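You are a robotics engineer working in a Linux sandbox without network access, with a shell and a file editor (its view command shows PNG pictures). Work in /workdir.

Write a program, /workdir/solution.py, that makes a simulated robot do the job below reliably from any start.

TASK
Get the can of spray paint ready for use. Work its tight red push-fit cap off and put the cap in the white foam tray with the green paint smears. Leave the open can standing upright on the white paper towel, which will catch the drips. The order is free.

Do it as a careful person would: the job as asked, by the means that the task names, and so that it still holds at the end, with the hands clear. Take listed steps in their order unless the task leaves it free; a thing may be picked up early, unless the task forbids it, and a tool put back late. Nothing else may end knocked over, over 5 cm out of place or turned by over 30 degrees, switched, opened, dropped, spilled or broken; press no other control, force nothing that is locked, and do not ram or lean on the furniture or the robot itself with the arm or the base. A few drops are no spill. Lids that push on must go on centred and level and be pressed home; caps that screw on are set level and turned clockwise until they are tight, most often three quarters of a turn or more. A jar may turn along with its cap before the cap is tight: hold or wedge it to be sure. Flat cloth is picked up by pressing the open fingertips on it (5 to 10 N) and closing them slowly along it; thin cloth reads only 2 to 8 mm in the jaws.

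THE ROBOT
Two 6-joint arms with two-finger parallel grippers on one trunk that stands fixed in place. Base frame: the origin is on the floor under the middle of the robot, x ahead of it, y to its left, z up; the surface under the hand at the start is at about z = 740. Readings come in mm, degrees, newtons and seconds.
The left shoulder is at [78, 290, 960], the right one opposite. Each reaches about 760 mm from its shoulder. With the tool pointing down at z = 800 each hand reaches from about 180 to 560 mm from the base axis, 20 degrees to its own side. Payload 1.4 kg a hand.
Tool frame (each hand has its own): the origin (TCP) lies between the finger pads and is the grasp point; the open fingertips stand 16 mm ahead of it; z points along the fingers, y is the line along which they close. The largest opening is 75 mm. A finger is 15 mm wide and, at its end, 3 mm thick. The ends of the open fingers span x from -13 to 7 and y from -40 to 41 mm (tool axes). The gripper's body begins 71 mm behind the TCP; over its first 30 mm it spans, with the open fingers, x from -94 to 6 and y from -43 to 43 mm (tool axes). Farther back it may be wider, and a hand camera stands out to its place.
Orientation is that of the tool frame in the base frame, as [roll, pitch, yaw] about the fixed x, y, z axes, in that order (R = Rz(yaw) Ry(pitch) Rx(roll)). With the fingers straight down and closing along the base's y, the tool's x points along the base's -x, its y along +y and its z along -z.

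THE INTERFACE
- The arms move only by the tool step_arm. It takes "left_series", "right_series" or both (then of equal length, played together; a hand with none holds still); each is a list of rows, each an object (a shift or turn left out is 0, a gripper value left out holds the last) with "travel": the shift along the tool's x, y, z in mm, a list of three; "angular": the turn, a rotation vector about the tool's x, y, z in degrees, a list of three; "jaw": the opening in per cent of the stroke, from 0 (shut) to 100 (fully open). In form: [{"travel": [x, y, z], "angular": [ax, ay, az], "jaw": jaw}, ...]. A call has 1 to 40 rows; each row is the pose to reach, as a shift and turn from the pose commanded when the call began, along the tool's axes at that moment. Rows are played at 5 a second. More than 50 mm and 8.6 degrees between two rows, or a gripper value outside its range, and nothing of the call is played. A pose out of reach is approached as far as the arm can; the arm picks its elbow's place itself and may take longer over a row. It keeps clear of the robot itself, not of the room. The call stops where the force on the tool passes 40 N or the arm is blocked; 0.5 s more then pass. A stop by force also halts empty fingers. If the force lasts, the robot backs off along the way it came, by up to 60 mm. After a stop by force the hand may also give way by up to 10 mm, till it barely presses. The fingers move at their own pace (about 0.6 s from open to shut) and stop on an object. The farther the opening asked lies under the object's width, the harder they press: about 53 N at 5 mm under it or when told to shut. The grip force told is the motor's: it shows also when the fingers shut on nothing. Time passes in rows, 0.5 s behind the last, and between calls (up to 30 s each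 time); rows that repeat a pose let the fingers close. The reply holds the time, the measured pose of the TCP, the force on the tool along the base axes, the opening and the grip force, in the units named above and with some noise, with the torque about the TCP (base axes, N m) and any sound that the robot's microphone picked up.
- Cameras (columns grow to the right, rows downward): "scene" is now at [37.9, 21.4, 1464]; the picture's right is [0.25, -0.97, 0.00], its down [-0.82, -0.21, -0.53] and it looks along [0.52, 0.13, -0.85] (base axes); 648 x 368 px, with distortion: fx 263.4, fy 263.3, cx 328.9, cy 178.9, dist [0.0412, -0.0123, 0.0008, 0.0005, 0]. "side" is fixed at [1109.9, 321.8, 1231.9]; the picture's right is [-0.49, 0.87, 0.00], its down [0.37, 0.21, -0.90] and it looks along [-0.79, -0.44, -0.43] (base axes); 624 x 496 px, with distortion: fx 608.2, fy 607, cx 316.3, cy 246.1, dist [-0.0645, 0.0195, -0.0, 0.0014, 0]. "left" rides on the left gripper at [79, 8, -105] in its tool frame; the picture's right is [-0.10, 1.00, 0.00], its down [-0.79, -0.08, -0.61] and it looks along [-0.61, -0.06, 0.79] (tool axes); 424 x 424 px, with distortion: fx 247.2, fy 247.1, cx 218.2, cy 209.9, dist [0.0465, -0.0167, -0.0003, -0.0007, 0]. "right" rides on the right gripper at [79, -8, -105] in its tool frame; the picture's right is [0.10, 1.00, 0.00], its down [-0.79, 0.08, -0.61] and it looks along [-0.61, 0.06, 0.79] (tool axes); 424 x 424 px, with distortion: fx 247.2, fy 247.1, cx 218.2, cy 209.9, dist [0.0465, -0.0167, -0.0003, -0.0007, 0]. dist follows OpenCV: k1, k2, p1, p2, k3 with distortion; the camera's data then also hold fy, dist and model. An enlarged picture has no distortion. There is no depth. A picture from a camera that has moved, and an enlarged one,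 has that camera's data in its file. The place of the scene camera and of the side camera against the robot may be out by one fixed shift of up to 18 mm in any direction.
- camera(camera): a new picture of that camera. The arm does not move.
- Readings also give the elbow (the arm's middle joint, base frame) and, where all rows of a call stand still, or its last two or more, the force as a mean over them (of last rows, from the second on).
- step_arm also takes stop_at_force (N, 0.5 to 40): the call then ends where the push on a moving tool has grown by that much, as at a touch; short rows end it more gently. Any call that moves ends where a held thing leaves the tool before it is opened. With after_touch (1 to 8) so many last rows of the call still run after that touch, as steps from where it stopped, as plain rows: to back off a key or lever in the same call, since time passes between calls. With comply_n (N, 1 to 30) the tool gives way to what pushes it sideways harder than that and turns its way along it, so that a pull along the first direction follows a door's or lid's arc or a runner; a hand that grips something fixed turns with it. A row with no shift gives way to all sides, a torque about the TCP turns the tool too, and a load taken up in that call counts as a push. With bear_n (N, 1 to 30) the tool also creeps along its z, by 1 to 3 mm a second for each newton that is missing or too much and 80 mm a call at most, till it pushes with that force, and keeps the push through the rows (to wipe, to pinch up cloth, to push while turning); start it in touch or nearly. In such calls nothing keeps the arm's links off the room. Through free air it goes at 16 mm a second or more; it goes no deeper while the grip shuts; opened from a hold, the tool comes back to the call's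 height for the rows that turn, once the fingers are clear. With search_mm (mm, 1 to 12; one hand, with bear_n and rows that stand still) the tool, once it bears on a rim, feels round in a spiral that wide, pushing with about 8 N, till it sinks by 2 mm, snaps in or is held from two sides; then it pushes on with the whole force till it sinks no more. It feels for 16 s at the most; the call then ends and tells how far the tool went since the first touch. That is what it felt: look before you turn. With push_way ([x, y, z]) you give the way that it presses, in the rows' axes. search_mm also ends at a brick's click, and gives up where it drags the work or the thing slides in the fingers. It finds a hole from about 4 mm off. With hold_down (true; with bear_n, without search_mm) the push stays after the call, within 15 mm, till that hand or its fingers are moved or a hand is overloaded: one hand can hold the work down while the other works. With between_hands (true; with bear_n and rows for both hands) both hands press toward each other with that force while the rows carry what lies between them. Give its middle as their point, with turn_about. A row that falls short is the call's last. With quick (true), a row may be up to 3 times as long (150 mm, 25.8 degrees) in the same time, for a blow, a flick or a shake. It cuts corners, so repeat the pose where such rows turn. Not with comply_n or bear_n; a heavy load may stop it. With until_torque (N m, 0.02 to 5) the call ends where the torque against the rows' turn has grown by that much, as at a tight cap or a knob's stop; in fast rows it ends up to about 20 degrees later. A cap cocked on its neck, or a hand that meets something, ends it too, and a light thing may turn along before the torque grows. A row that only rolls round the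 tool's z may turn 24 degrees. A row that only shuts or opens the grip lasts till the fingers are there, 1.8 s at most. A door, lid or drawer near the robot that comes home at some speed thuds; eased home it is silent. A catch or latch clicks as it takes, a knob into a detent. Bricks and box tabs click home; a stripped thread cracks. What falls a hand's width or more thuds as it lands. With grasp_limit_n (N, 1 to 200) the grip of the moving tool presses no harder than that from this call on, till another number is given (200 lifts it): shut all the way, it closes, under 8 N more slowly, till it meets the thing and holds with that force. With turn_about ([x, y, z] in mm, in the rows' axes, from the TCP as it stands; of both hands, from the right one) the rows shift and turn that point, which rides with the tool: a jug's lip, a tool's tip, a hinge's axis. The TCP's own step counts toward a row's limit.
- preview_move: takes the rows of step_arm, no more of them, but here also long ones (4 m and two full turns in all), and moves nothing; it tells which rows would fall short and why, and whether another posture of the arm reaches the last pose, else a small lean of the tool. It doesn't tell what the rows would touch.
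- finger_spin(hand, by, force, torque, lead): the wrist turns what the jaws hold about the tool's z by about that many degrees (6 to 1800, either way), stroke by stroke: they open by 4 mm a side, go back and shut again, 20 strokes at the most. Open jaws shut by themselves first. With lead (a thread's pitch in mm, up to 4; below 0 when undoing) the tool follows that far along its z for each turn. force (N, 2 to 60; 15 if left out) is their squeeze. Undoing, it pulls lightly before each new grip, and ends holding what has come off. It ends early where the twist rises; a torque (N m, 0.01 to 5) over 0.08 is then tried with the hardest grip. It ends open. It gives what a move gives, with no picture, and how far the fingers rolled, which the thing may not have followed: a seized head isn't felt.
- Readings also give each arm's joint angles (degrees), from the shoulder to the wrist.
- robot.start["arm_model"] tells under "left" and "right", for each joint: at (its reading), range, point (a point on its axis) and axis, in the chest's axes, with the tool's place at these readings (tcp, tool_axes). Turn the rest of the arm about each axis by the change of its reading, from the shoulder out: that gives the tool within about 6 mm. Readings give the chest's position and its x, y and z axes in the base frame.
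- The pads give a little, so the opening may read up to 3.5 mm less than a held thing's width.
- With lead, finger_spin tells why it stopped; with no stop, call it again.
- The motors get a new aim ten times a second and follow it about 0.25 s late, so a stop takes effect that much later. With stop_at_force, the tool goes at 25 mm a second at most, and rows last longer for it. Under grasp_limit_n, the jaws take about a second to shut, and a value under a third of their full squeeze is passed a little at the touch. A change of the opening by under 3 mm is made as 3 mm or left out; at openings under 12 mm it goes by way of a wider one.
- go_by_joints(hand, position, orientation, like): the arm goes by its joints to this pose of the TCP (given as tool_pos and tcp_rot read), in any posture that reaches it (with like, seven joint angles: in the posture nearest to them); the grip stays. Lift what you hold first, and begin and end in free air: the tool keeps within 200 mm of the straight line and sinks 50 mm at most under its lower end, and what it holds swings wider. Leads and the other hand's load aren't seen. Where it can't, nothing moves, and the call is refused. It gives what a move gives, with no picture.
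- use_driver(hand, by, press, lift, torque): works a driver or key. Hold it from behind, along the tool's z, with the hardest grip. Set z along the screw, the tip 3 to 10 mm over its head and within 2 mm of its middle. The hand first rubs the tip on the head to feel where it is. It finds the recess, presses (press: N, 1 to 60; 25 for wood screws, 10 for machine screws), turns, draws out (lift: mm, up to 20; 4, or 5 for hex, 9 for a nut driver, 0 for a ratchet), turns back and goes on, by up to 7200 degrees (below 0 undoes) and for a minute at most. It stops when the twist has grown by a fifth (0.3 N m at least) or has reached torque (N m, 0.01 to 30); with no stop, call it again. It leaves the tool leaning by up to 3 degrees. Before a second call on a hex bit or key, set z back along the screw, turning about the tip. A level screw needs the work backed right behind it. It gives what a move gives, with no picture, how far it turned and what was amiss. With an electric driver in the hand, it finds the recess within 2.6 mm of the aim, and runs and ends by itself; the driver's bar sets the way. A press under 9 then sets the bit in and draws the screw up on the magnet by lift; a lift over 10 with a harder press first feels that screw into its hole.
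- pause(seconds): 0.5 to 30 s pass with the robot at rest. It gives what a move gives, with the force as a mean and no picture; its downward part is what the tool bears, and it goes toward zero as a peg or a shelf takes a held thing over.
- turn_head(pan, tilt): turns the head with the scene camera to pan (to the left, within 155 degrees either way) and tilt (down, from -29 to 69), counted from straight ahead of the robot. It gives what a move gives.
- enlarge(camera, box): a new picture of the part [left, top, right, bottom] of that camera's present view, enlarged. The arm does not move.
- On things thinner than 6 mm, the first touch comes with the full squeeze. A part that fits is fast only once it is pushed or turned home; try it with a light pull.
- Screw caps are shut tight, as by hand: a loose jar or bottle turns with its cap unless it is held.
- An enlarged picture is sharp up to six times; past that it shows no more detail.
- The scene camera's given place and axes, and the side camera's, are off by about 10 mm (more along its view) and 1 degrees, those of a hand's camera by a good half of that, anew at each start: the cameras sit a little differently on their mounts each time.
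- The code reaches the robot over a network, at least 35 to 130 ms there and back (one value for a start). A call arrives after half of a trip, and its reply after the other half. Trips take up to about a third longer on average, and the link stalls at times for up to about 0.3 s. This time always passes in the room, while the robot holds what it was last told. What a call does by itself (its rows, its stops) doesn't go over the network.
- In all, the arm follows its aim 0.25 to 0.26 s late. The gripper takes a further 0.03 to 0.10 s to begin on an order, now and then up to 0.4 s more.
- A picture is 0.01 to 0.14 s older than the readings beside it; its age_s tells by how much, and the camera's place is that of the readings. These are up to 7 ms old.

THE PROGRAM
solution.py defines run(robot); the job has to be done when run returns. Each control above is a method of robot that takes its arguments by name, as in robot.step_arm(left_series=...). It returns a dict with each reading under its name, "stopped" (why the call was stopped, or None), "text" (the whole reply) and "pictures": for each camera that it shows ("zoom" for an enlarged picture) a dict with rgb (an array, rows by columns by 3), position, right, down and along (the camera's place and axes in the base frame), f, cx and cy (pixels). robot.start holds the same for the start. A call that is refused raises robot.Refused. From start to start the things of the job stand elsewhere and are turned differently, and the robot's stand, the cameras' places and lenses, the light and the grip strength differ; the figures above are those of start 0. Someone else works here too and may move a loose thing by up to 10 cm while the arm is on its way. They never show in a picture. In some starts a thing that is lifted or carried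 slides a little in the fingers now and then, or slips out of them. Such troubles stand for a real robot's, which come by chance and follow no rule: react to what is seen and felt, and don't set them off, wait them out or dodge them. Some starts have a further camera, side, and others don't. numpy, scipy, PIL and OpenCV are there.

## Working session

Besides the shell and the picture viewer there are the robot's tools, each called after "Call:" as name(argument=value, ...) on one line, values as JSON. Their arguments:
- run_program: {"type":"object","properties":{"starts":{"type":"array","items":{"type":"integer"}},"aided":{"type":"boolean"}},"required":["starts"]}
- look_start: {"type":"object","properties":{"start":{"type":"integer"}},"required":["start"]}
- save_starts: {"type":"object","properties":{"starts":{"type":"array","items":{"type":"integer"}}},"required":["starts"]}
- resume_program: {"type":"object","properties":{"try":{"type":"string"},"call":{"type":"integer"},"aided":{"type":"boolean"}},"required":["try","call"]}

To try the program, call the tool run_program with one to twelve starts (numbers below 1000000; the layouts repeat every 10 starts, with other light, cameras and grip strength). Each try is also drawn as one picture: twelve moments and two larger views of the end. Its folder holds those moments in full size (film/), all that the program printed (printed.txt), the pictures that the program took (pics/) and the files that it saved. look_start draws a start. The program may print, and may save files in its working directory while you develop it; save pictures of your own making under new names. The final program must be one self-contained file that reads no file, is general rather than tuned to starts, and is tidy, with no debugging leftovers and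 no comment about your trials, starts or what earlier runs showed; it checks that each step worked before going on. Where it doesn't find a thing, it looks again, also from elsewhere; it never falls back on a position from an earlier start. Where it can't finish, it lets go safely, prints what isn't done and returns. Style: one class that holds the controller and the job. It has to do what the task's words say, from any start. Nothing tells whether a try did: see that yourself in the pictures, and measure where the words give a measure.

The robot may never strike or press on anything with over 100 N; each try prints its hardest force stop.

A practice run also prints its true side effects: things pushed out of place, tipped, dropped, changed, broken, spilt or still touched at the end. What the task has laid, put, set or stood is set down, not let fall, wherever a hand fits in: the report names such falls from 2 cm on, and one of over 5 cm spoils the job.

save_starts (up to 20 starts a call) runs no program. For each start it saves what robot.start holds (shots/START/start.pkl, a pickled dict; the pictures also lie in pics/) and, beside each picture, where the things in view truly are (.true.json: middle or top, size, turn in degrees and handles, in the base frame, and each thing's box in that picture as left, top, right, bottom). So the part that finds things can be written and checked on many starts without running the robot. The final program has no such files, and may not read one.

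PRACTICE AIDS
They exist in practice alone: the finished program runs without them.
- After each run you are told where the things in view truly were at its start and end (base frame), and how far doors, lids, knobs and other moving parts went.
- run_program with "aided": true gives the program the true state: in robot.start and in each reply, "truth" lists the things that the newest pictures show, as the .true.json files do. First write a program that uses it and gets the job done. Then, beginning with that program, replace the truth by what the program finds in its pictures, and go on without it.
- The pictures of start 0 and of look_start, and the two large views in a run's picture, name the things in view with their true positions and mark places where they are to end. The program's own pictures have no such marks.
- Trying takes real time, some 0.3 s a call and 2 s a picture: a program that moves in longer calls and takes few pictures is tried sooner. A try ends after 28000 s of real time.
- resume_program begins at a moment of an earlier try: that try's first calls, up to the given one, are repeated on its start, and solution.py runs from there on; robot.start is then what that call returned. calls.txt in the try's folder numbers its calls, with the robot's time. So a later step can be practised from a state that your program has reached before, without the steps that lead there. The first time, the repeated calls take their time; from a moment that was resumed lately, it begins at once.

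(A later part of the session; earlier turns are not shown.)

```bash
cd /workdir; wc -l src/*.py dev.py; cat src/0head.py src/1motion.py
```

```text
   87 src/0head.py
   95 src/1motion.py
  230 src/2vision.py
  151 src/3scene.py
  292 src/4job.py
   47 dev.py
  902 total
"""Uncap a can of spray paint: the cap goes in the foam tray, the can on the paper towel."""
import cv2
import numpy as np
from scipy.optimize import least_squares
from scipy.spatial.transform import Rotation

UP = np.array([0.0, 0.0, 1.0])
TABLE = 740.0
BASE = {"left": np.array([60.0, 300.0, TABLE]), "right": np.array([60.0, -300.0, TABLE])}
SIDE = {"left": 1, "right": -1}

# The can, in mm above its foot.
RADIUS, SEAM, CAP_TOP, CAP_ROUND, CAP_TAPER = 32.9, 146.5, 199.0, 4.5, 0.6
CAP_HEIGHT = 51.0
NAMES = {"capped": "can", "open": "can", "cap": "cap"}
HOVER = 30.0
TRAY, TRAY_RIM, TOWEL = np.array([192.0, 132.0]), 22.0, np.array([172.0, 122.0])

# The table's map: x and y of each cell.
CELL = 3.0
MAP = np.stack(np.meshgrid(np.arange(130, 1000, CELL), np.arange(-480, 480, CELL), indexing="ij"), -1)

# Straight edges of the right hand's shut fingers that its camera sees against the room (tool frame),
# the finger that each belongs to, and the side of it that faces the room. The left hand is a mirror image.
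FINGER_EDGES = np.array([[[7.1, -2.3, 17.4], [7.1, -7.4, -11.6]], [[7.3, -6.9, -11.6], [7.2, -21.8, -47.0]],
                         [[-2.1, 0.1, 16.8], [-39.4, -1.7, -25.0]], [[6.9, 2.3, 14.6], [6.8, 6.9, -10.4]],
                         [[6.9, 6.3, -10.8], [7.0, 23.8, -52.3]], [[-4.3, -0.7, 14.5], [-41.5, 1.3, -26.3]]])
FINGER_SIDE = np.array([-1, -1, -1, 1, 1, 1])
FINGER_FACE = np.array([1, 1, -1, -1, -1, 1])
# Edges of the gripper's body and finger carriers behind which the camera sees nothing.
HAND_RAILS = np.array([[[7, -90, -52], [7, -40, -52]], [[7, -40, -65], [7, 40, -65]], [[7, 40, -52], [7, 90, -52]]])


def unit(v):
    return v / np.linalg.norm(v, axis=-1, keepdims=True)


def turn(vector):
    """Rotation matrix of a rotation vector in degrees."""
    return Rotation.from_rotvec(vector, degrees=True).as_matrix()


def heading(azimuth):
    return np.array([np.cos(np.radians(azimuth)), np.sin(np.radians(azimuth)), 0.0])


def tool_axes(azimuth, pitch, up=UP):
    """Tool axes for fingers that point along azimuth, pitch degrees down, and close at right angles to up."""
    y = unit(np.cross(up, heading(azimuth)))
    z = np.cos(np.radians(pitch)) * np.cross(y, up) - np.sin(np.radians(pitch)) * up
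    return np.column_stack([np.cross(y, z), y, z])


def soft(miss):
    """A residual whose square grows only slowly for outliers."""
    return np.sign(miss) * np.sqrt(np.log1p(np.square(miss)))


def grid(*ranges):
    """All combinations of values from -limit to limit, for each (limit, step)."""
    axes = [step * np.arange(-(limit // step), limit // step + 1) for limit, step in ranges]
    return np.stack(np.meshgrid(*axes, indexing="ij"), -1).reshape(-1, len(axes))


def sample(image, uv):
    """Bilinear samples of a grey or colour image."""
    flat = uv.reshape(-1, 2)
    padded = np.zeros((len(flat) // 1000 + 1, 1000, 2), np.float32)
    padded.reshape(-1, 2)[:len(flat)] = flat
    values = cv2.remap(image, padded, None, cv2.INTER_LINEAR, borderMode=cv2.BORDER_REPLICATE)
    return values.reshape(-1, *image.shape[2:])[:len(flat)].reshape(uv.shape[:-1] + image.shape[2:])


def azimuth_of(v):
    return np.degrees(np.arctan2(v[1], v[0]))


def apart(a, b):
    """Distance on the table's plane."""
    return np.linalg.norm(np.asarray(a)[..., :2] - np.asarray(b)[..., :2], axis=-1)


class Setback(Exception):
    """A step did not work out; the job goes on from a fresh look."""


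class SprayCanJob:
    def __init__(self, robot):
        self.robot = robot
        self.now = robot.start
        self.mount = {"left": np.zeros(6), "right": np.zeros(6)}
        self.load = {"left": None, "right": None}
        self.aim = {}
        self.bias = {}
        self.grip = {}
        self.low = set()
        self.parked = set()
        self.seen = {}
        self.last_place = {}
        self.setbacks = 0

    # ---------------------------------------------------------------- readings and moves

    def call(self, control, **arguments):
        reply = getattr(self.robot, control)(**arguments)
        if "left_tool_pos" in reply:
            self.now = reply
        return reply

    def pose(self, hand):
        axes = Rotation.from_euler("xyz", self.now[hand + "_tcp_rot"], degrees=True).as_matrix()
        return np.array(self.now[hand + "_tool_pos"], float), axes

    def gap(self, hand):
        return self.now[hand + "_finger_gap"]

    def force(self, hand):
        return np.array(self.now[hand + "_contact_force"], float)

    def from_tool(self, hand, points):
        position, axes = self.pose(hand)
        return position + np.asarray(points, float) @ axes.T

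    def picture(self, camera):
        return self.call("camera", camera=camera)["pictures"][camera]

    def move(self, paths, speed=150.0):
        """Move hands along straight legs through {hand: [(position, axes), ...]}, easing in and out of each."""
        stations = {}
        for hand, path in paths.items():
            here, own = self.pose(hand)
            # Rows count along the commanded axes, which a load keeps apart from the measured ones.
            aim = self.aim.get(hand, own) if self.gap(hand) < 71 else own
            steps = [[position - here, Rotation.from_matrix(axes @ own.T).as_rotvec(degrees=True)]
                     for position, axes in path]
            stations[hand] = np.vstack([np.zeros((1, 2, 3)), steps @ aim])
            self.aim[hand] = path[-1][1] @ own.T @ aim
        lengths = np.linalg.norm(np.diff(list(stations.values()), axis=1), axis=-1).max(0)
        counts = np.ceil(5 * (lengths / [speed, min(speed / 4, 25)]).max(1)) + 1
        counts = np.maximum(counts * min(1, 38 / counts.sum()), 1).astype(int)
        series = {hand + "_series": [] for hand in paths}
        for hand, points in stations.items():
            for start, end, count in zip(points, points[1:], counts):
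                for share in np.arange(1, count + 1) / count:
                    travel, angular = start + (end - start) * (share - 0.6 * np.sin(2 * np.pi * share) / (2 * np.pi))
                    series[hand + "_series"].append({"travel": travel.tolist(), "angular": angular.tolist()})
        self.parked -= set(paths)
        stopped = self.call("step_arm", **series)["stopped"]
        if stopped:
            self.aim = {hand: aim for hand, aim in self.aim.items() if hand not in paths}
        return stopped

    def follow(self, hand, path, speed=150.0):
        """Move one hand through free air."""
        stopped = self.move({hand: path}, speed)
        self.check_load(hand)
        if stopped:
            raise Setback(f"the {hand} hand was stopped: {stopped}")

    def go(self, hand, position, axes, speed=150.0, within=np.inf):
        """Move one hand to a pose, and correct until it is within that many mm of it."""
        for _ in range(3):
            self.follow(hand, [(position, axes)], speed)
            miss = np.linalg.norm(self.pose(hand)[0] - position)
            if miss < within:
                break
        if miss > 40:
            raise Setback(f"the {hand} hand can't reach its place")

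    def check_load(self, hand):
        thing = self.load[hand]
        if thing and not 45 < self.gap(hand) < 71:
            self.load[hand] = None
            raise Setback(f"the {thing} has left the {hand} hand")

    def shift(self, hand, by, **options):
        position, axes = self.pose(hand)
        self.go(hand, position + by, axes, **options)

    def set_jaw(self, hand, jaw, **options):
        return self.call("step_arm", **{hand + "_series": [{"jaw": jaw}] * 3}, **options)
```

```bash
cd /workdir; cat src/2vision.py
```

```text
    # ---------------------------------------------------------------- cameras

    @staticmethod
    def as_view(picture):
        rgb = cv2.GaussianBlur(picture["rgb"].astype(np.float32), (0, 0), 0.7)
        return {"rgb": rgb, "red": rgb[..., 0] - rgb[..., 1:].mean(2), "free": np.ones(rgb.shape[:2], np.uint8),
                "at": np.array(picture["position"], float),
                "axes": np.column_stack([picture["right"], picture["down"], picture["along"]]),
                "f": np.array([picture["f"], picture.get("fy", picture["f"])]),
                "c": np.array([picture["cx"], picture["cy"]]), "dist": np.array(picture.get("dist", np.zeros(5)), float)}

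    @staticmethod
    def shifted(view, mount):
        """The view with its camera shifted and turned along its own axes."""
        return dict(view, at=view["at"] + view["axes"] @ mount[:3], axes=view["axes"] @ turn(mount[3:]))

    @staticmethod
    def project(view, points):
        local = (np.asarray(points, float) - view["at"]) @ view["axes"]
        x, y = np.moveaxis(np.clip(local[..., :2] / np.maximum(local[..., 2:], 1e-3), -1.6, 1.6), -1, 0)
        k1, k2, p1, p2, k3 = view["dist"]
        r = x * x + y * y
        gain = 1 + r * (k1 + r * (k2 + r * k3))
        return view["c"] + view["f"] * np.stack([x * gain + 2 * p1 * x * y + p2 * (r + 2 * x * x),
                                                 y * gain + 2 * p2 * x * y + p1 * (r + 2 * y * y)], -1)

    @staticmethod
    def at_height(view, pixel, z):
        """The point at height z that a pixel shows."""
        matrix = np.array([[view["f"][0], 0, view["c"][0]], [0, view["f"][1], view["c"][1]], [0, 0, 1]])
        x, y = cv2.undistortPoints(np.array([[pixel]], float), matrix, view["dist"])[0, 0]
        ray = view["axes"] @ [x, y, 1]
        return view["at"] + ray * (z - view["at"][2]) / min(ray[2], -1e-3)

    @staticmethod
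    def in_sight(view, uv):
        """Which pixels lie in the picture and are not hidden by the hand."""
        rows, columns = view["free"].shape
        u, v = np.moveaxis(np.rint(uv).astype(int), -1, 0)
        inside = (u > 2) & (v > 2) & (u < columns - 3) & (v < rows - 3)
        return inside & (view["free"][v.clip(0, rows - 1), u.clip(0, columns - 1)] > 0)

    def hand_view(self, hand, picture):
        """A hand camera's view, corrected for its mount, with the hand itself masked out."""
        view = self.shifted(self.as_view(picture), self.mount[hand])
        edges = self.project(view, self.finger_points(hand, np.array([0.0, 1.0])))
        rails = self.project(view, self.from_tool(hand, HAND_RAILS))
        hidden = np.zeros_like(view["free"])
        for outline in (*edges.reshape(2, -1, 2), *rails):
            hull = cv2.convexHull(np.vstack([outline, outline + [0, 500]]).astype(np.int32))
            cv2.fillConvexPoly(hidden, hull, 1)
        view["free"] = 1 - cv2.dilate(hidden, np.ones((11, 11), np.uint8))
        return view

    def finger_points(self, hand, along):
        points = FINGER_EDGES[:, :1] + (FINGER_EDGES[:, 1:] - FINGER_EDGES[:, :1]) * along[:, None]
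        points[..., 1] += FINGER_SIDE[:, None] * self.gap(hand) / 2
        return self.from_tool(hand, points * [1, 1 if hand == "right" else -1, 1])

    @staticmethod
    def peaks(strength, offsets):
        """Place and height of the peak in each row of edge strengths, favouring peaks near the middle."""
        best = np.argmax(np.sqrt(np.maximum(strength, 0)) * np.exp(-0.5 * (offsets / offsets[-1]) ** 2), -1)
        rows = np.arange(len(strength))
        for _ in range(4):
            near = np.clip(best[:, None] + [-1, 0, 1], 0, len(offsets) - 1)
            best = near[rows, np.argmax(strength[rows[:, None], near], 1)]
        height = strength[rows, best]
        weight = np.maximum(strength - 0.7 * height[:, None], 0) * (np.abs(offsets - offsets[best, None]) < 1.6)
        inner = (best > 0) & (best < len(offsets) - 1)
        return (weight * offsets).sum(1) / (weight.sum(1) + 1e-9), height * inner

    def fit_mount(self, hand, picture):
        """How a hand camera sits on its mount, from the open fingers' outline, and the share of it that fits."""
        view = self.as_view(picture)
        grey = np.log(view["rgb"].mean(2) + 10)
        points = self.finger_points(hand, np.linspace(0.15, 0.85, 12))
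        step = unit(np.gradient(self.project(view, points), axis=1))
        face = FINGER_FACE[:, None, None] * (1 if hand == "right" else -1)
        normal = (np.stack([-step[..., 1], step[..., 0]], -1) * face).reshape(-1, 2)
        points = points.reshape(-1, 3)
        shifts = grid((12, 1.5), (12, 1.5), (24, 3))
        uv = self.project(view, points - (shifts @ view["axes"].T)[:, None])
        contrast = sample(grey, uv + 2 * normal) - sample(grey, uv - 2 * normal)
        mount = np.r_[shifts[np.argmax(np.sqrt(np.clip(contrast, 0, 0.5)).sum(1))], 0, 0, 0]
        for reach in (5, 3, 2):
            uv = self.project(self.shifted(view, mount), points)
            offsets = np.arange(-reach, reach + 0.1, 0.25)
            line = uv[:, None] + offsets[:, None] * normal[:, None]
            rise = sample(view["rgb"], line + normal[:, None]) - sample(view["rgb"], line - normal[:, None])
            offset, height = self.peaks(np.abs(rise.mean(2)), offsets)
            edge, found = uv + offset[:, None] * normal, height > 5

            def misfit(m):
                miss = ((edge - self.project(self.shifted(view, m), points)) * normal).sum(1)
                return np.r_[found * soft(miss / 0.5), m / [5, 5, 10, 0.4, 0.4, 0.4]]

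            result = least_squares(misfit, mount)
            mount = result.x
        return mount, np.mean(found & (np.abs(result.fun[:len(points)]) < 1.5))

    # ---------------------------------------------------------------- the can and the cap in a picture

    @staticmethod
    def outline(eye, foot, axis, part):
        """Points on the outline of the "capped" can, the "open" can or the loose "cap", their outward normals,
        and their kind: 0 the edge of something red, 1 any edge, 2 the seam."""
        rise = (eye - foot) @ axis
        toward = eye - foot - rise * axis
        distance = max(np.linalg.norm(toward), 1e-6)
        toward = toward / distance
        across = np.cross(axis, toward)
        points, normals, kinds = [], [], []

        def add(angle, radius, z, lean, kind):
            angle, radius, z, lean, kind = np.broadcast_arrays(angle, radius, z, lean, kind)
            radius = radius - CAP_TAPER * np.clip(z - (0 if part == "cap" else SEAM), 0, None) / CAP_HEIGHT
            out = np.cos(angle)[:, None] * toward + np.sin(angle)[:, None] * across
            points.append(foot + radius[:, None] * out + z[:, None] * axis)
            normals.append(np.cos(lean)[:, None] * out + np.sin(lean)[:, None] * axis)
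            kinds.append(kind)

        def add_rim(z, rounding, way, kind):
            angle = np.radians(np.arange(-176, 180, 8))
            a, b = RADIUS - rounding - distance * np.cos(angle), way * (z - rise) - rounding
            spread = np.arccos(np.clip(-rounding / np.hypot(a, b), -1, 1))
            for lean in (np.arctan2(b, a) + spread, np.arctan2(b, a) - spread):
                lean = lean % (2 * np.pi)
                on = lean < np.pi / 2
                add(angle[on], RADIUS - rounding * (1 - np.cos(lean[on])),
                    z - way * rounding * (1 - np.sin(lean[on])), way * lean[on], kind)

        top = {"capped": CAP_TOP, "open": SEAM, "cap": CAP_HEIGHT}[part]
        side = np.arccos(min(RADIUS / distance, 1))
        z = np.arange(5, top - 6, 3.0)
        for angle in (side, -side):
            add(angle, RADIUS, z, 0.0, ((z < SEAM - 14) & (part != "cap")).astype(int))
        add_rim(0.0, 1.5, -1, int(part != "cap"))
        if part != "open":
            add_rim(top, CAP_ROUND, 1, 0)
        if part != "cap":
            add(np.linspace(-0.75, 0.75, 16) * side, RADIUS, SEAM, np.pi / 2, 2 if part == "capped" else 0)
        return np.vstack(points), np.vstack(normals), np.concatenate(kinds)

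    def outline_in(self, view, foot, axis, part):
        points, normals, kinds = self.outline(view["at"], foot, axis, part)
        uv = self.project(view, points)
        rays = unit(points - view["at"])
        along = self.project(view, points + np.cross(normals, rays)) - uv
        normal = unit(np.column_stack([-along[:, 1], along[:, 0]]) + 1e-12)
        normal *= np.sign(((self.project(view, points + normals) - uv) * normal).sum(1))[:, None]
        return points, normal, kinds

    def edge_strength(self, view, uv, normal, kinds, span):
        """How much the picture looks like the outline at these pixels; the last axis of uv but one runs along it."""
        strength = np.zeros(uv.shape[:-1])
        for kind in range(3):
            at, step = uv[..., kinds == kind, :], span * normal[kinds == kind]
            if kind == 0:
                value = sample(view["red"], at - step) - sample(view["red"], at + step)
            elif kind == 1:
                value = np.abs(sample(view["rgb"], at - step) - sample(view["rgb"], at + step)).max(-1)
            else:
                value = np.minimum(sample(view["red"], at - 2 * step), sample(view["red"], at + 2 * step))
                value = value - sample(view["red"], at)
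            strength[..., kinds == kind] = value
        return np.maximum(strength, 0) * self.in_sight(view, uv)

    def fit_can(self, view, foot, axis, part, spread, lean):
        """Fit the outline to the picture, within about spread mm (across, up, away) and lean degrees of a guess.
        Gives the foot, the axis and the share of the visible outline that lies on edges."""
        height = {"capped": 165.0, "open": 130.0, "cap": 25.0}[part]
        pivot = foot + height * axis
        pixel = np.linalg.norm(pivot - view["at"]) / view["f"][0]
        across = unit(np.cross(pivot - view["at"], axis))
        ways = np.array([across, axis, np.cross(axis, across)])
        limit = np.maximum(np.r_[spread, lean, lean], 0.1)

        def placed(x):
            new_axis = turn(x[3:] @ ways[[2, 0]]) @ axis
            return pivot + x[:3] @ ways - height * new_axis, new_axis

        def moved(points, x, dx):
            spin = np.radians(dx[..., 3:] @ ways[[2, 0]])[..., None, :]
            return points + (dx[..., :3] @ ways)[..., None, :] + np.cross(spin, points - pivot - x[:3] @ ways)

        def scores(x, steps, span):
            points, normal, kinds = (a[::2] for a in self.outline_in(view, *placed(x), part))
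            uv = self.project(view, moved(points, x, steps))
            strength = np.sqrt(self.edge_strength(view, uv, normal, kinds, span).clip(0, 50) / 50)
            weight = np.array([1.0, 0.4, 1.5])[kinds]
            unseen = ~self.in_sight(view, uv)
            return (strength + 0.5 * unseen) @ weight / weight.sum() - 0.02 * (((x + steps) / limit) ** 2).sum(1)

        def refine(x):
            for reach in (4, 3, 2, 2):
                points, normal, kinds = self.outline_in(view, *placed(x), part)
                uv = self.project(view, points)
                offsets = np.arange(-reach, reach + 0.1, 0.25)
                strength = self.edge_strength(view, uv + offsets[:, None, None] * normal, normal, kinds, 1.0)
                offset, strong = self.peaks(strength.T, offsets)
                seen = self.in_sight(view, uv)
                edge, found = uv + offset[:, None] * normal, seen & (strong > 6)

                def misfit(dx):
                    miss = ((edge - self.project(view, moved(points, x, dx))) * normal).sum(1)
                    return np.r_[found * soft(miss / 0.7), 2 * (x + dx) / limit]

                result = least_squares(misfit, np.zeros(5), max_nfev=15)
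                x = x + result.x
            good = found & (np.abs(result.fun[:len(points)]) < soft(1.7))
            red = seen & (kinds != 1)
            return x, (good.sum() / max(seen.sum(), 50) + (good & red).sum() / max(red.sum(), 12)) / 2

        random = np.random.default_rng(0)
        starts = random.uniform(-1, 1, (20000, 5)) * limit
        starts = starts[np.argsort(-scores(np.zeros(5), starts, 5.0))]
        width = np.minimum([4 * pixel, 5 * pixel, 10 * pixel, 3, 5], limit)
        fits = []
        while len(fits) < 6 and len(starts):
            x = starts[0]
            starts = starts[np.abs((starts - x)[:, :3] / width[:3]).max(1) > 1.2]
            for span, scale in ((3.0, 1.0), (2.0, 0.5), (1.5, 0.25)):
                steps = random.normal(size=(1200, 5)) * width * scale
                steps[0] = 0
                x = x + steps[np.argmax(scores(x, steps, span))]
            fits.append(refine(x))
        x, quality = max(fits, key=lambda fit: fit[1] + scores(fit[0], np.zeros((1, 5)), 1.5)[0])
        return (*placed(x), quality)
```

```bash
cd /workdir; cat src/3scene.py
```

```text
    # ---------------------------------------------------------------- the table in the scene camera

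    def scene_view(self):
        """The scene camera's view, with the arms masked out."""
        view = self.as_view(self.picture("scene"))
        for hand in BASE:
            elbow = np.array(self.now[hand + "_elbow"])
            wrist, palm = self.from_tool(hand, [[-44, 0, -235], [-30, 0, -40]])
            crook = elbow + 55 * unit(np.cross(wrist - elbow, np.cross(UP, wrist - BASE[hand])))
            joints = np.array([BASE[hand] + 220 * UP, elbow, crook, wrist, palm])
            for point in np.linspace(joints[:-1], joints[1:], 12).reshape(-1, 3):
                radius = 52 * view["f"][0] / max((point - view["at"]) @ view["axes"][:, 2], 150)
                cv2.circle(view["free"], np.rint(self.project(view, point)).astype(int).tolist(), int(radius), 0, -1)
        return view

    def from_above(self, view, z, cells=MAP):
        """The view redrawn on the cells of a map at height z, and which cells it shows."""
        uv = self.project(view, np.dstack([cells, np.full(cells.shape[:2], z)]))
        return sample(view["rgb"], uv), self.in_sight(view, uv)

    def find_white(self, view, kind):
        """The score, middle and axes of the "tray" or the "towel": a white rectangle with or without green on it."""
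        size, z, hand = {"tray": (TRAY, TABLE + TRAY_RIM, "left"), "towel": (TOWEL, TABLE + 4, "right")}[kind]
        rgb, seen = self.from_above(view, z)
        level = np.percentile(rgb.min(2)[seen], 97)
        green = (rgb[..., 1] > 1.25 * rgb[..., 2]) & (rgb[..., 1] > 1.08 * rgb[..., 0])
        white = np.clip((np.minimum(rgb[..., 0], rgb[..., 2]) / level - 0.3) / 0.3, 0, 1) * ~green
        likely = 1.0 * (apart(MAP, BASE[hand]) < 850)
        for name, place in self.last_place.items():
            likely *= np.where(apart(MAP, place) < 140, *((1.3, 0.8) if name == kind else (0, 1)))
        layers = np.dstack([white * seen, green * seen, seen, likely]).astype(np.float32)
        offsets = grid((200 * CELL, CELL), (200 * CELL, CELL)).reshape(401, 401, 2)
        best = 0, None, None
        for yaw in range(0, 180, 5):
            axes = np.array([heading(yaw), heading(yaw + 90)])
            cells = MAP.mean((0, 1)) + offsets @ axes[:, :2]
            turned = cv2.remap(layers, ((cells - MAP[0, 0]) / CELL)[..., ::-1].astype(np.float32), None, cv2.INTER_LINEAR)

            def share(outer, inner=None):
                """The shares of white and of green between two rectangles round each cell."""
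                boxes = [2 * np.rint(box[::-1] / CELL / 2).astype(int) + 1 for box in (outer, inner) if box is not None]
                sums = [cv2.boxFilter(turned, -1, box.tolist(), normalize=False) for box in boxes]
                total, area = sums[0] - sum(sums[1:]), boxes[0].prod() - sum(box.prod() for box in boxes[1:])
                return [total[..., layer] / np.maximum(total[..., 2], 0.7 * area) for layer in (0, 1)]

            filled, smears = share(size - 50)
            if kind == "tray":
                inside = np.clip(smears / 0.03, 0, 1) * np.clip(1.6 * (filled + smears), 0, 1)
            else:
                inside = np.clip(1.2 - smears / 0.05, 0, 1) * np.clip(1.6 * share(size)[0], 0, 1)
            # The camera's true height is uncertain, and with it the size that things seem to have.
            for seeming in (size - 6, size + 3, size + 12):
                score = (share(seeming - 6, seeming - 30)[0] - share(seeming + 30, seeming + 6)[0]) * inside * turned[..., 3]
                if score.max() > best[0]:
                    weight = np.maximum(score - 0.92 * score.max(), 0) * (apart(cells, cells.reshape(-1, 2)[score.argmax()]) < 20)
                    best = score.max(), np.r_[np.tensordot(weight, cells) / weight.sum(), TABLE], axes
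        return best

    def note_white(self, view, kind):
        score, middle, axes = self.find_white(view, kind)
        self.debug(kind, score, middle)
        if score > 0.58:
            self.seen[kind] = {"middle": middle, "axes": axes}
            self.last_place[kind] = middle
        return score > 0.58

    @staticmethod
    def red_patches(view):
        """Middles and sizes, in pixels, of the bright red patches of a picture."""
        rgb = view["rgb"]
        red = (rgb[..., 0] > 1.9 * rgb[..., 1:].max(2)) & (view["red"] > 45) & (view["free"] > 0)
        red = cv2.morphologyEx(red.astype(np.uint8), cv2.MORPH_CLOSE, np.ones((3, 3), np.uint8))
        _, _, stats, middles = cv2.connectedComponentsWithStats(red)
        return sorted(zip(middles[1:], stats[1:, cv2.CC_STAT_AREA]), key=lambda patch: -patch[1])

    def close_up(self, view, point, half):
        """An enlarged view of the scene camera, half mm round a point."""
        u, v = self.project(view, point)
        reach = half * view["f"][0] / np.linalg.norm(point - view["at"])
        rows, columns = view["free"].shape
        box = np.clip([u - 1.2 * reach, v - reach, u + 1.2 * reach, v + reach], 0, [columns, rows] * 2)
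        return self.as_view(self.call("enlarge", camera="scene", box=box.astype(int).tolist())["pictures"]["zoom"])

    def find_red(self, view):
        """The can and the loose cap, each as its part, foot and axis."""
        found = {}
        for pixel, area in self.red_patches(view)[:5]:
            point = self.at_height(view, pixel, TABLE + 80)
            area *= (np.linalg.norm(point - view["at"]) / view["f"][0]) ** 2
            if area < 150 or not (100 < point[0] < 1100 and abs(point[1]) < 560):
                continue
            zoom, fits = self.close_up(view, point, 150), []
            for part, z in (("capped", 175), ("open", 135), ("cap", 35)):
                guess = self.at_height(view, pixel, TABLE + z) - z * UP
                foot, _, quality = self.fit_can(zoom, guess, UP, part, (30, 20, 35), 2.5)
                foot = self.at_height(zoom, self.project(zoom, foot), TABLE)
                fits.append({"part": part, "foot": foot, "axis": UP, "quality": quality})
            self.debug("red", area, *[(fit["part"], fit["foot"][:2].round().tolist(), round(float(fit["quality"]), 2)) for fit in fits])
            fit = max(fits, key=lambda fit: fit["quality"])
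            name = NAMES[fit["part"]]
            if fit["quality"] > max(0.65, found.get(name, {}).get("quality", 0)):
                found[name] = fit
                if fit["part"] == "capped":
                    break
            elif fit["quality"] <= 0.65 and area > 1400:
                # So much red in another shape is the cap, tilted or on its side.
                found.setdefault("cap", {"part": "cap", "foot": guess, "axis": UP, "quality": 0})
        return found

    def survey(self):
        """Look the table over with the hands out of the way, from several head poses if need be."""
        for pan, tilt in ((0, 55), (-15, 48), (15, 62), (-25, 65)):
            self.call("turn_head", pan=pan, tilt=tilt)
            view = self.scene_view()
            self.seen = dict(self.find_red(view), view=view)
            for kind in ("tray", "towel"):
                self.note_white(view, kind)
            missing = [name for name in ("can", "tray", "towel") if name not in self.seen]
            if not (missing or "cap" in self.seen or "cap" in self.load.values() or self.seen["can"]["part"] == "capped"):
                missing = ["cap"]
            if not missing:
                return
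        raise Setback("can't find the " + " and the ".join(missing))

    def room_map(self):
        """For each cell of the map, how far the bare blue table or sheet reaches round it, the can aside."""
        view, can = self.seen["view"], self.seen["can"]
        rgb, seen = self.from_above(view, TABLE)
        bare = (seen & (rgb[..., 2] > 1.25 * rgb[..., 0])).astype(np.uint8)
        bare = cv2.morphologyEx(bare, cv2.MORPH_CLOSE, np.ones((11, 11), np.uint8))
        outline = self.project(view, self.outline(view["at"], can["foot"], can["axis"], can["part"])[0])
        cells = np.array([self.at_height(view, pixel, TABLE)[:2] for pixel in outline]) - MAP[0, 0]
        hull = cv2.convexHull((cells[:, ::-1] / CELL).astype(np.int32))
        cv2.fillConvexPoly(bare, hull, 1)
        cv2.polylines(bare, [hull], True, 1, 5)
        return CELL * cv2.distanceTransform(bare, cv2.DIST_L2, 5)

    def work_spot(self):
        """A free place where the hands can face each other, with room for the camera under the right one."""
        room = self.room_map()
        camera_room = np.minimum(*(np.roll(room, int(behind / CELL), axis=1) for behind in (115, 145)))
        stay = apart(MAP, self.seen["can"]["foot"]) < CELL
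        x, y = MAP[..., 0], MAP[..., 1]
        if "right" in self.bias:
            # A hand has been at the can, so its place needs less allowance for the scene camera's error.
            x = x + stay * (self.bias["right"]["shift"][0] - 13)
        score = np.minimum(room, 90) + 0.7 * np.minimum(camera_room, 45) - 0.1 * apart(MAP, [490, 40])
        score -= 3 * np.maximum(np.maximum(x - 512, 400 - x), 0) + 3 * np.maximum(np.maximum(y - 125, -20 - y), 0)
        best = np.unravel_index(np.argmax(score + 30 * stay), score.shape)
        return np.r_[MAP[best], TABLE]
```

```bash
cd /workdir; cat src/4job.py; cat dev.py; cat build.sh; cat e13.py
```

```text
    # ---------------------------------------------------------------- taking and setting down

    def park(self, hand):
        """Open a hand, back it away from whatever it stood at and put it out of the scene camera's way."""
        if hand in self.parked:
            return
        if self.load[hand]:
            self.set_down(hand)
        if self.gap(hand) < 73:
            self.set_jaw(hand, 100)
        position, axes = self.pose(hand)
        if hand in self.low:
            back = -axes[:, 2] * [1, 1, 0] + UP * max(-axes[2, 2], 0.55)
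            self.move({hand: [(position + 100 * unit(back), axes)]}, speed=70)
            self.low.discard(hand)
            position = self.pose(hand)[0]
        if position[2] < 980:
            self.move({hand: [(np.r_[position[:2], 1000], axes)]})
        self.move({hand: [(np.array([280, 430 * SIDE[hand], 1030]), tool_axes(20 * SIDE[hand], 80))]})
        self.parked.add(hand)

    def calibrate(self, hand):
        for _ in range(3):
            mount, quality = self.fit_mount(hand, self.picture(hand))
            self.debug("mount", mount, quality)
            if quality > 0.7:
                self.mount[hand] = mount
                return
            position, axes = self.pose(hand)
            self.go(hand, position, axes @ turn([0, 0, 20]))

    def take(self, hand, thing, azimuth, pitch, height):
        """Close in on the can or the cap under the hand camera's guidance, and grip it height mm over its foot."""
        foot, axis = thing["foot"], thing["axis"]
        far = (min(210, apart(foot, BASE[hand]) - 270), 110, 25 - pitch) if pitch < 30 else (160, 70, -6)
        for back, up, nod in (far, (130, 55, 0), (85, 25, 0), (50, 13, 0)):
            axes = tool_axes(azimuth, pitch + nod, axis)
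            look = foot + (height + up) * axis - back * np.cross(axes[:, 1], axis)
            self.follow(hand, [(look, axes)], speed=150 if back > 150 else 70)
            self.low.add(hand)
            view = self.hand_view(hand, self.picture(hand))
            spread, lean = ((50, 45, 45), 9) if back > 150 else ((35, 25, 30), 6) if back > 100 else ((16, 14, 16), 4)
            foot, axis, quality = self.fit_can(view, foot, axis, thing["part"], spread, lean)
            self.debug("fit", back, foot + height * axis, np.degrees(axis[:2]), quality)
            if quality < 0.68:
                raise Setback(f"the {hand} camera has lost sight of the {NAMES[thing['part']]}")
        axes = tool_axes(azimuth, pitch, axis)
        goal = foot + height * axis
        self.go(hand, goal - 28 * np.cross(axes[:, 1], axis) + 6 * axis, axes, speed=40)
        self.go(hand, goal, axes, speed=40, within=4.5)
        self.debug("left over", axes.T @ (goal - self.pose(hand)[0]))
        self.set_jaw(hand, 0)
        if not 58 < self.gap(hand) < 69:
            raise Setback(f"the {hand} hand has missed its grip")
        self.grip[hand] = {"height": height, "pitch": pitch, "azimuth": azimuth, "goal": goal, "place": thing["foot"]}
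        aslant = abs(azimuth - azimuth_of(foot - BASE[hand]))
        if aslant < self.bias.get(hand, {}).get("aslant", 180) + 10:
            self.bias[hand] = {"aslant": aslant, "shift": goal - height * UP - thing["foot"],
                               "plumb": turn(-azimuth * UP) @ axis}
        self.debug("bias", goal - height * UP - thing["foot"], np.degrees(turn(-azimuth * UP) @ axis)[:2])

    def label(self, hand):
        """How red the held can's near side is, by mm of height (rows) and by angle."""
        z, angle = np.meshgrid(np.arange(-80.0, 39), np.radians(np.arange(-40, 41, 2)), indexing="ij")
        points = np.dstack([-RADIUS * np.cos(angle), RADIUS * np.sin(angle), z]) @ tool_axes(0, self.grip[hand]["pitch"])
        view = self.hand_view(hand, self.picture(hand))
        rgb = sample(view["rgb"], self.project(view, self.from_tool(hand, points)))
        return rgb[..., 0] / (rgb.sum(2) + 15)

    def note_label(self, hand):
        self.grip[hand].update(label=self.label(hand)[70:-4], slid=0)

    def check_slide(self, hand):
        grip = self.grip[hand]
        match = cv2.matchTemplate(self.label(hand), grip["label"], cv2.TM_CCOEFF_NORMED)[:, 0]
        grip["slid"] = max(70 - match.argmax(), 0)
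        self.debug("slid", 70 - match.argmax(), match.max())
        if grip["slid"] > 9 or match.max() < 0.45:
            raise Setback(f"the can has slid in the {hand} hand")

    def plumb_axes(self, hand):
        """The tool axes that hold the load upright."""
        grip = self.grip[hand]
        return tool_axes(grip["azimuth"], grip["pitch"], turn(grip["azimuth"] * UP) @ self.bias[hand]["plumb"])

    @staticmethod
    def against_sag(hand, position, axes, sag):
        """The pose to command so that a hand that sags by so many mm under the can comes to this one."""
        out = unit((position - BASE[hand]) * [1, 1, 0])
        return position + sag * UP + 14 * out, turn(9 * np.cross(out, UP)) @ axes

    def over(self, hand, place, clear):
        """The pose that holds the load upright, clear mm over a place that the scene camera has given."""
        grip = self.grip[hand]
        grip.update(place=place, azimuth=azimuth_of(place - BASE[hand]),
                    goal=place + self.bias[hand]["shift"] + (grip["height"] + clear) * UP)
        return grip["goal"], self.plumb_axes(hand)

    def carry_cap(self, hand, place, clear=45):
        """Carry the cap level to just over a place, at least clear mm over the table on the way."""
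        position, axes = self.pose(hand)
        goal, plumb = self.over(hand, place, 45)
        z = max(goal[2] + clear - 45, position[2])
        rise = [(np.r_[position[:2], z], axes)] if z > position[2] + 15 else []
        self.follow(hand, rise + [(np.r_[goal[:2], z], plumb), (goal, plumb)], speed=90)

    def hop(self, hand, place, aloft):
        """Bring the can just over a place close by, and tell whether it hangs there.
        The move ends downward, where the arm lags least."""
        position, axes = self.pose(hand)
        goal, plumb = self.over(hand, place, HOVER + 1.4 * self.grip[hand]["slid"])
        if aloft:
            path = [(np.r_[position[:2], goal[2] + 20], axes), (goal + 25 * UP, plumb), (goal, plumb)]
        else:
            sag = 0.11 * apart(position, BASE[hand])
            path = [self.against_sag(hand, position, axes, sag), self.against_sag(hand, position, axes, sag + HOVER),
                    self.against_sag(hand, goal, plumb, 70), self.against_sag(hand, goal, plumb, 43)]
        stopped = self.move({hand: path}, speed=70)
        self.check_load(hand)
        self.check_slide(hand)
        # An arm that counts as blocked under its load lets the can sink to the table, and has to lift it again.
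        if stopped and "blocked" not in stopped:
            raise Setback(f"the {hand} hand was stopped: {stopped}")
        return not stopped

    def carry_can(self, hand, place):
        """Carry the can low and in short legs, so that a slip is noticed at once and the can doesn't fall far."""
        self.note_label(hand)
        self.load[hand] = "can"
        start, aloft = self.grip[hand]["place"], False
        for station in np.linspace(start, place, int(apart(start, place) / 50) + 2):
            aloft = self.hop(hand, station, aloft)
        self.set_down(hand)

    def set_down(self, hand):
        """Lower the load until the hand stops following and the table has taken its weight, and let go."""
        z = self.pose(hand)[0][2]
        x, y, _ = self.grip[hand]["goal"]
        light = self.load[hand] == "cap"
        weight = 10 if light else 26 - max(self.grip[hand]["slid"] - HOVER, 0)
        lag, followed = 0.0, False
        for _ in range(30):
            stopped = self.move({hand: [(np.array([x, y, z - 10]), self.plumb_axes(hand))]}, speed=50)
            sunk, z = z - self.pose(hand)[0][2], self.pose(hand)[0][2]
            lag = 0.0 if sunk > 5 else lag + 10 - sunk
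            followed = followed or sunk > 5
            if stopped or lag > weight + (0 if followed else 10):
                break
        self.debug("down", lag, followed)
        if light:
            position, axes = self.pose(hand)
            self.move({hand: [(position + min(lag, 14) * UP, axes)]}, speed=50)
        self.set_jaw(hand, 100)
        self.load[hand] = None

    # ---------------------------------------------------------------- the steps of the job

    def move_can(self, place):
        can = self.seen["can"]
        reach = {hand: max(apart(can["foot"], base), apart(place, base)) for hand, base in BASE.items()}
        hand = "right" if self.load["left"] or reach["right"] < max(755, reach["left"]) else "left"
        pitch = np.interp(apart(can["foot"], BASE[hand]), [440, 520, 700, 750], [24, 14, 14, 8])
        self.take(hand, can, azimuth_of(can["foot"] - BASE[hand]), pitch, 108)
        self.carry_can(hand, place)

    def uncap(self):
        """Hold the can on the table with the right hand, and rock the cap up and off with the left."""
        can = self.seen["can"]
        self.take("right", can, 90, 14, 100)
        self.take("left", can, -90, 48, 178)
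        self.note_label("right")
        start = self.pose("left")[0] - self.pose("right")[0]

        def risen():
            return (self.pose("left")[0] - self.pose("right")[0] - start)[2]

        for angle in range(6, 14):
            (cap, cap_axes), (body, body_axes) = self.pose("left"), self.pose("right")
            rock = turn(angle * heading(90))
            self.move({"left": [(cap + 5 * UP, rock @ cap_axes), (cap + 10 * UP, rock.T @ cap_axes),
                                (cap + 10 * UP, cap_axes)], "right": [(body - 4 * UP, body_axes)] * 3}, speed=100)
            if "pop" in self.now.get("heard", ""):
                break
            if risen() > 18:
                self.check_slide("right")
                break
        else:
            raise Setback("the cap has not come off")
        self.shift("left", (55 - risen()) * UP, speed=50, within=8)
        if risen() < 42 or min(self.gap("left"), self.gap("right")) < 55:
            raise Setback("the cap is not clear of the can")
        self.grip["left"]["height"] -= SEAM
        self.load["left"] = "cap"
        self.carry_cap("left", can["foot"] + [60, 105, 0])
        self.carry_can("right", self.towel_place())

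    def towel_place(self):
        towel = self.seen["towel"]
        away = towel["middle"] - BASE["right"]
        along = towel["axes"][0] * np.sign(towel["axes"][0] @ away)
        return towel["middle"] - along * np.clip(np.linalg.norm(away) - 720, 0, 30)

    def move_cap(self):
        cap = self.seen["cap"]
        hand = min(BASE, key=lambda hand: abs(apart(cap["foot"], BASE[hand]) - 470))
        self.take(hand, cap, azimuth_of(cap["foot"] - BASE[hand]), 48, 31)
        self.load[hand] = "cap"
        self.put_cap(hand)

    def put_cap(self, hand):
        tray = self.seen["tray"]["middle"]
        way = np.linspace(self.grip[hand]["place"], tray, 20)
        can_near = "can" not in self.seen or apart(way, self.seen["can"]["foot"]).min() < 130
        self.carry_cap(hand, tray, 220 if can_near else 45)
        self.set_down(hand)

    def stands_on(self, name, support, slack):
        """Whether the last survey showed a thing within slack mm (along, across) of the middle of its support."""
        if name not in self.seen or support not in self.seen:
            return False
        support = self.seen[support]
        self.debug("on", name, support["axes"] @ (self.seen[name]["foot"] - support["middle"]))
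        return np.all(np.abs(support["axes"] @ (self.seen[name]["foot"] - support["middle"])) < slack)

    def can_is_open(self):
        return self.seen.get("can", {}).get("part") == "open"

    def can_on_towel(self):
        return self.stands_on("can", "towel", [55, 30])

    def cap_in_tray(self):
        return "cap" not in self.load.values() and self.stands_on("cap", "tray", [60, 33])

    def next_step(self):
        """Look, and do what is due next; True when all is done."""
        for hand in BASE:
            self.check_load(hand)
            if self.load[hand] != "cap":
                self.park(hand)
        self.survey()
        holders = [hand for hand in BASE if self.load[hand] == "cap"]
        if not self.can_is_open():
            spot = self.work_spot()
            self.debug("spot", spot)
            if apart(spot, self.seen["can"]["foot"]) > 10:
                self.move_can(spot)
            else:
                self.uncap()
        elif not self.can_on_towel():
            self.move_can(self.towel_place())
        elif holders:
            self.put_cap(holders[0])
        elif not self.cap_in_tray():
            self.move_cap()
        else:
            return True
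        return False

    def attempt(self, step, *arguments):
        """What a step gives, or None where it met a setback."""
        try:
            return step(*arguments)
        except (Setback, self.robot.Refused) as setback:
            self.debug("SETBACK", setback)
            print(f"Setback: {setback}")
            self.setbacks += 1

    def give_up(self):
        for hand in BASE:
            if self.load[hand] == "cap" and "tray" in self.seen:
                self.attempt(self.put_cap, hand)
            self.attempt(self.park, hand)
        self.attempt(self.survey)
        goals = {"the cap is not seen to be off": self.can_is_open(),
                 "the can is not seen upright on the towel": self.can_on_towel(),
                 "the cap is not seen in the tray": self.cap_in_tray()}
        undone = [text for text, met in goals.items() if not met]
        print("Not done: " + "; ".join(undone) if undone else "Done.")

    def run(self):
        for hand in BASE:
            self.attempt(self.park, hand)
            self.attempt(self.calibrate, hand)
        for _ in range(24):
            if self.attempt(self.next_step):
                print("Done.")
                return
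            if self.setbacks > 9:
                break
        self.give_up()




import pickle, sys, traceback
np.set_printoptions(precision=1, suppress=True, linewidth=220)
class Dev(SprayCanJob):
    def __init__(s, robot):
        s.log=[('start',robot.start)]; s.truth={}; s.tag=''; s.out=open('dev.txt','w'); s.n=0; s.side0=robot.start['pictures'].get('side')
        s.note(robot.start)
        super().__init__(robot)
    def note(s,r):
        for t in r.get('truth') or []: s.truth[t['name']]=t
    def say(s,*a): print(*a,file=s.out,flush=True)
    def debug(s,*a):
        def f(x):
            if isinstance(x,dict): return {k:f(v) for k,v in x.items()}
            if isinstance(x,list): return [f(v) for v in x]
            if isinstance(x,np.ndarray): return x.round(1).tolist()
            return round(float(x),2) if isinstance(x,(float,np.floating)) else x
        s.say('   #',*[f(x) for x in a])
    def call(s,control,**a):
        fr=sys._getframe(1); names=[]
        while fr: names.append(fr.f_code.co_name); fr=fr.f_back
        s.tag='/'.join(n for n in names[::-1] if n in STEPS)
        r=super().call(control,**a); s.n+=1; s.note(r); s.log.append((s.tag,r))
        if 'left_tool_pos' in r and control!='turn_head':
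            hs=[h for h in('left','right') if h+'_series' in a or a.get('hand')==h]
            s.say(s.n,s.tag,'t',r['t'],*['| %s %s %s F%s g%.1f/%.0f'%(h[0].upper(),np.array(r[h+'_tool_pos']),np.array(r[h+'_tcp_rot']).round(),np.array(r[h+'_contact_force']).round(),r[h+'_finger_gap'],r[h+'_gripper_force']) for h in hs],r['stopped'] or '',*[k+':'+str(v) for k,v in r.items() if k not in s.log[0][1] and 'joints allow' not in k and 'mean' not in k and 'stop' not in k])
        elif r.get('truth'): s.say(s.n,s.tag,control,a.get('camera'),[(t['name'][-5:],[int(c) for c in t['centre']],t.get('tilt')) for t in r['truth'] if t['name'] in('lid','spray can','white foam tray','stained paper towel')])
        return r
    def peek(s,P,half=200):
        k=s.side0
        if k is None: return
        v=s.as_view(k); u=s.project(v,P); h=half*k['f']/np.linalg.norm(np.array(P)-v['at']); H,W=k['rgb'].shape[:2]
        s.call('enlarge',camera='side',box=[int(max(0,u[0]-h*1.3)),int(max(0,u[1]-h)),int(min(W,u[0]+h*1.3)),int(min(H,u[1]+h))])
    def set_jaw(s,hand,jaw,**o):
        if PEEK and jaw and s.load[hand]: s.peek(s.pose(hand)[0]-[0,0,40])
        r=super().set_jaw(hand,jaw,**o)
        if PEEK: s.peek(s.pose(hand)[0]-[0,0,40])
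        return r
    def dump(s): pickle.dump(s.log,open('log.pkl','wb'))
STEPS={n for n in dir(SprayCanJob) if n[0]!='_'}-{'call','move','go','follow','shift','run','next_step','picture','close_up','attempt'}
PEEK=False
def run(robot):
    J=Dev(robot)
    try: J.run()
    except Exception: J.say(traceback.format_exc()); raise
    finally: J.dump()
cat src/0head.py src/1motion.py src/2vision.py src/3scene.py src/4job.py dev.py $1 > solution.py; python3 -c "import solution"

class Drop(Dev):
    done=False
    def carry_cap(s,hand,place,clear=45):
        can=[t for t in s.log[0][1]['truth'] if t['name']=='spray can'][0]['centre']
        mode={564:'wait',607:'high',664:'rim',713:'way',553:'rim2',516:'high'}.get(int(round(can[0])),'wait')
        to_tray='tray' in s.seen and apart(place,s.seen['tray']['middle'])<1
        if not s.done and mode=='high':
            s.done=True; p,a=s.pose(hand); s.go(hand,p+[50,90,0],a); s.set_jaw(hand,100); s.shift(hand,[0,30,20])
        if not s.done and to_tray and mode[:3]=='rim':
            s.done=True; place=place+s.seen['tray']['axes'][1 if mode=='rim' else 0]*(55 if mode=='rim' else 100)*np.sign(s.seen['tray']['axes'][1 if mode=='rim' else 0][0])
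        if not s.done and to_tray and mode=='way':
            s.done=True; super().carry_cap(hand,(place+s.grip[hand]['place'])/2); s.set_jaw(hand,100); s.shift(hand,[0,0,60])
        super().carry_cap(hand,place,clear)
        if not s.done and mode=='wait':
            s.done=True; s.set_jaw(hand,100)
def run(robot):
    J=Drop(robot)
    try: J.run()
    except Exception: J.say(traceback.format_exc()); raise
    finally: J.dump()
```

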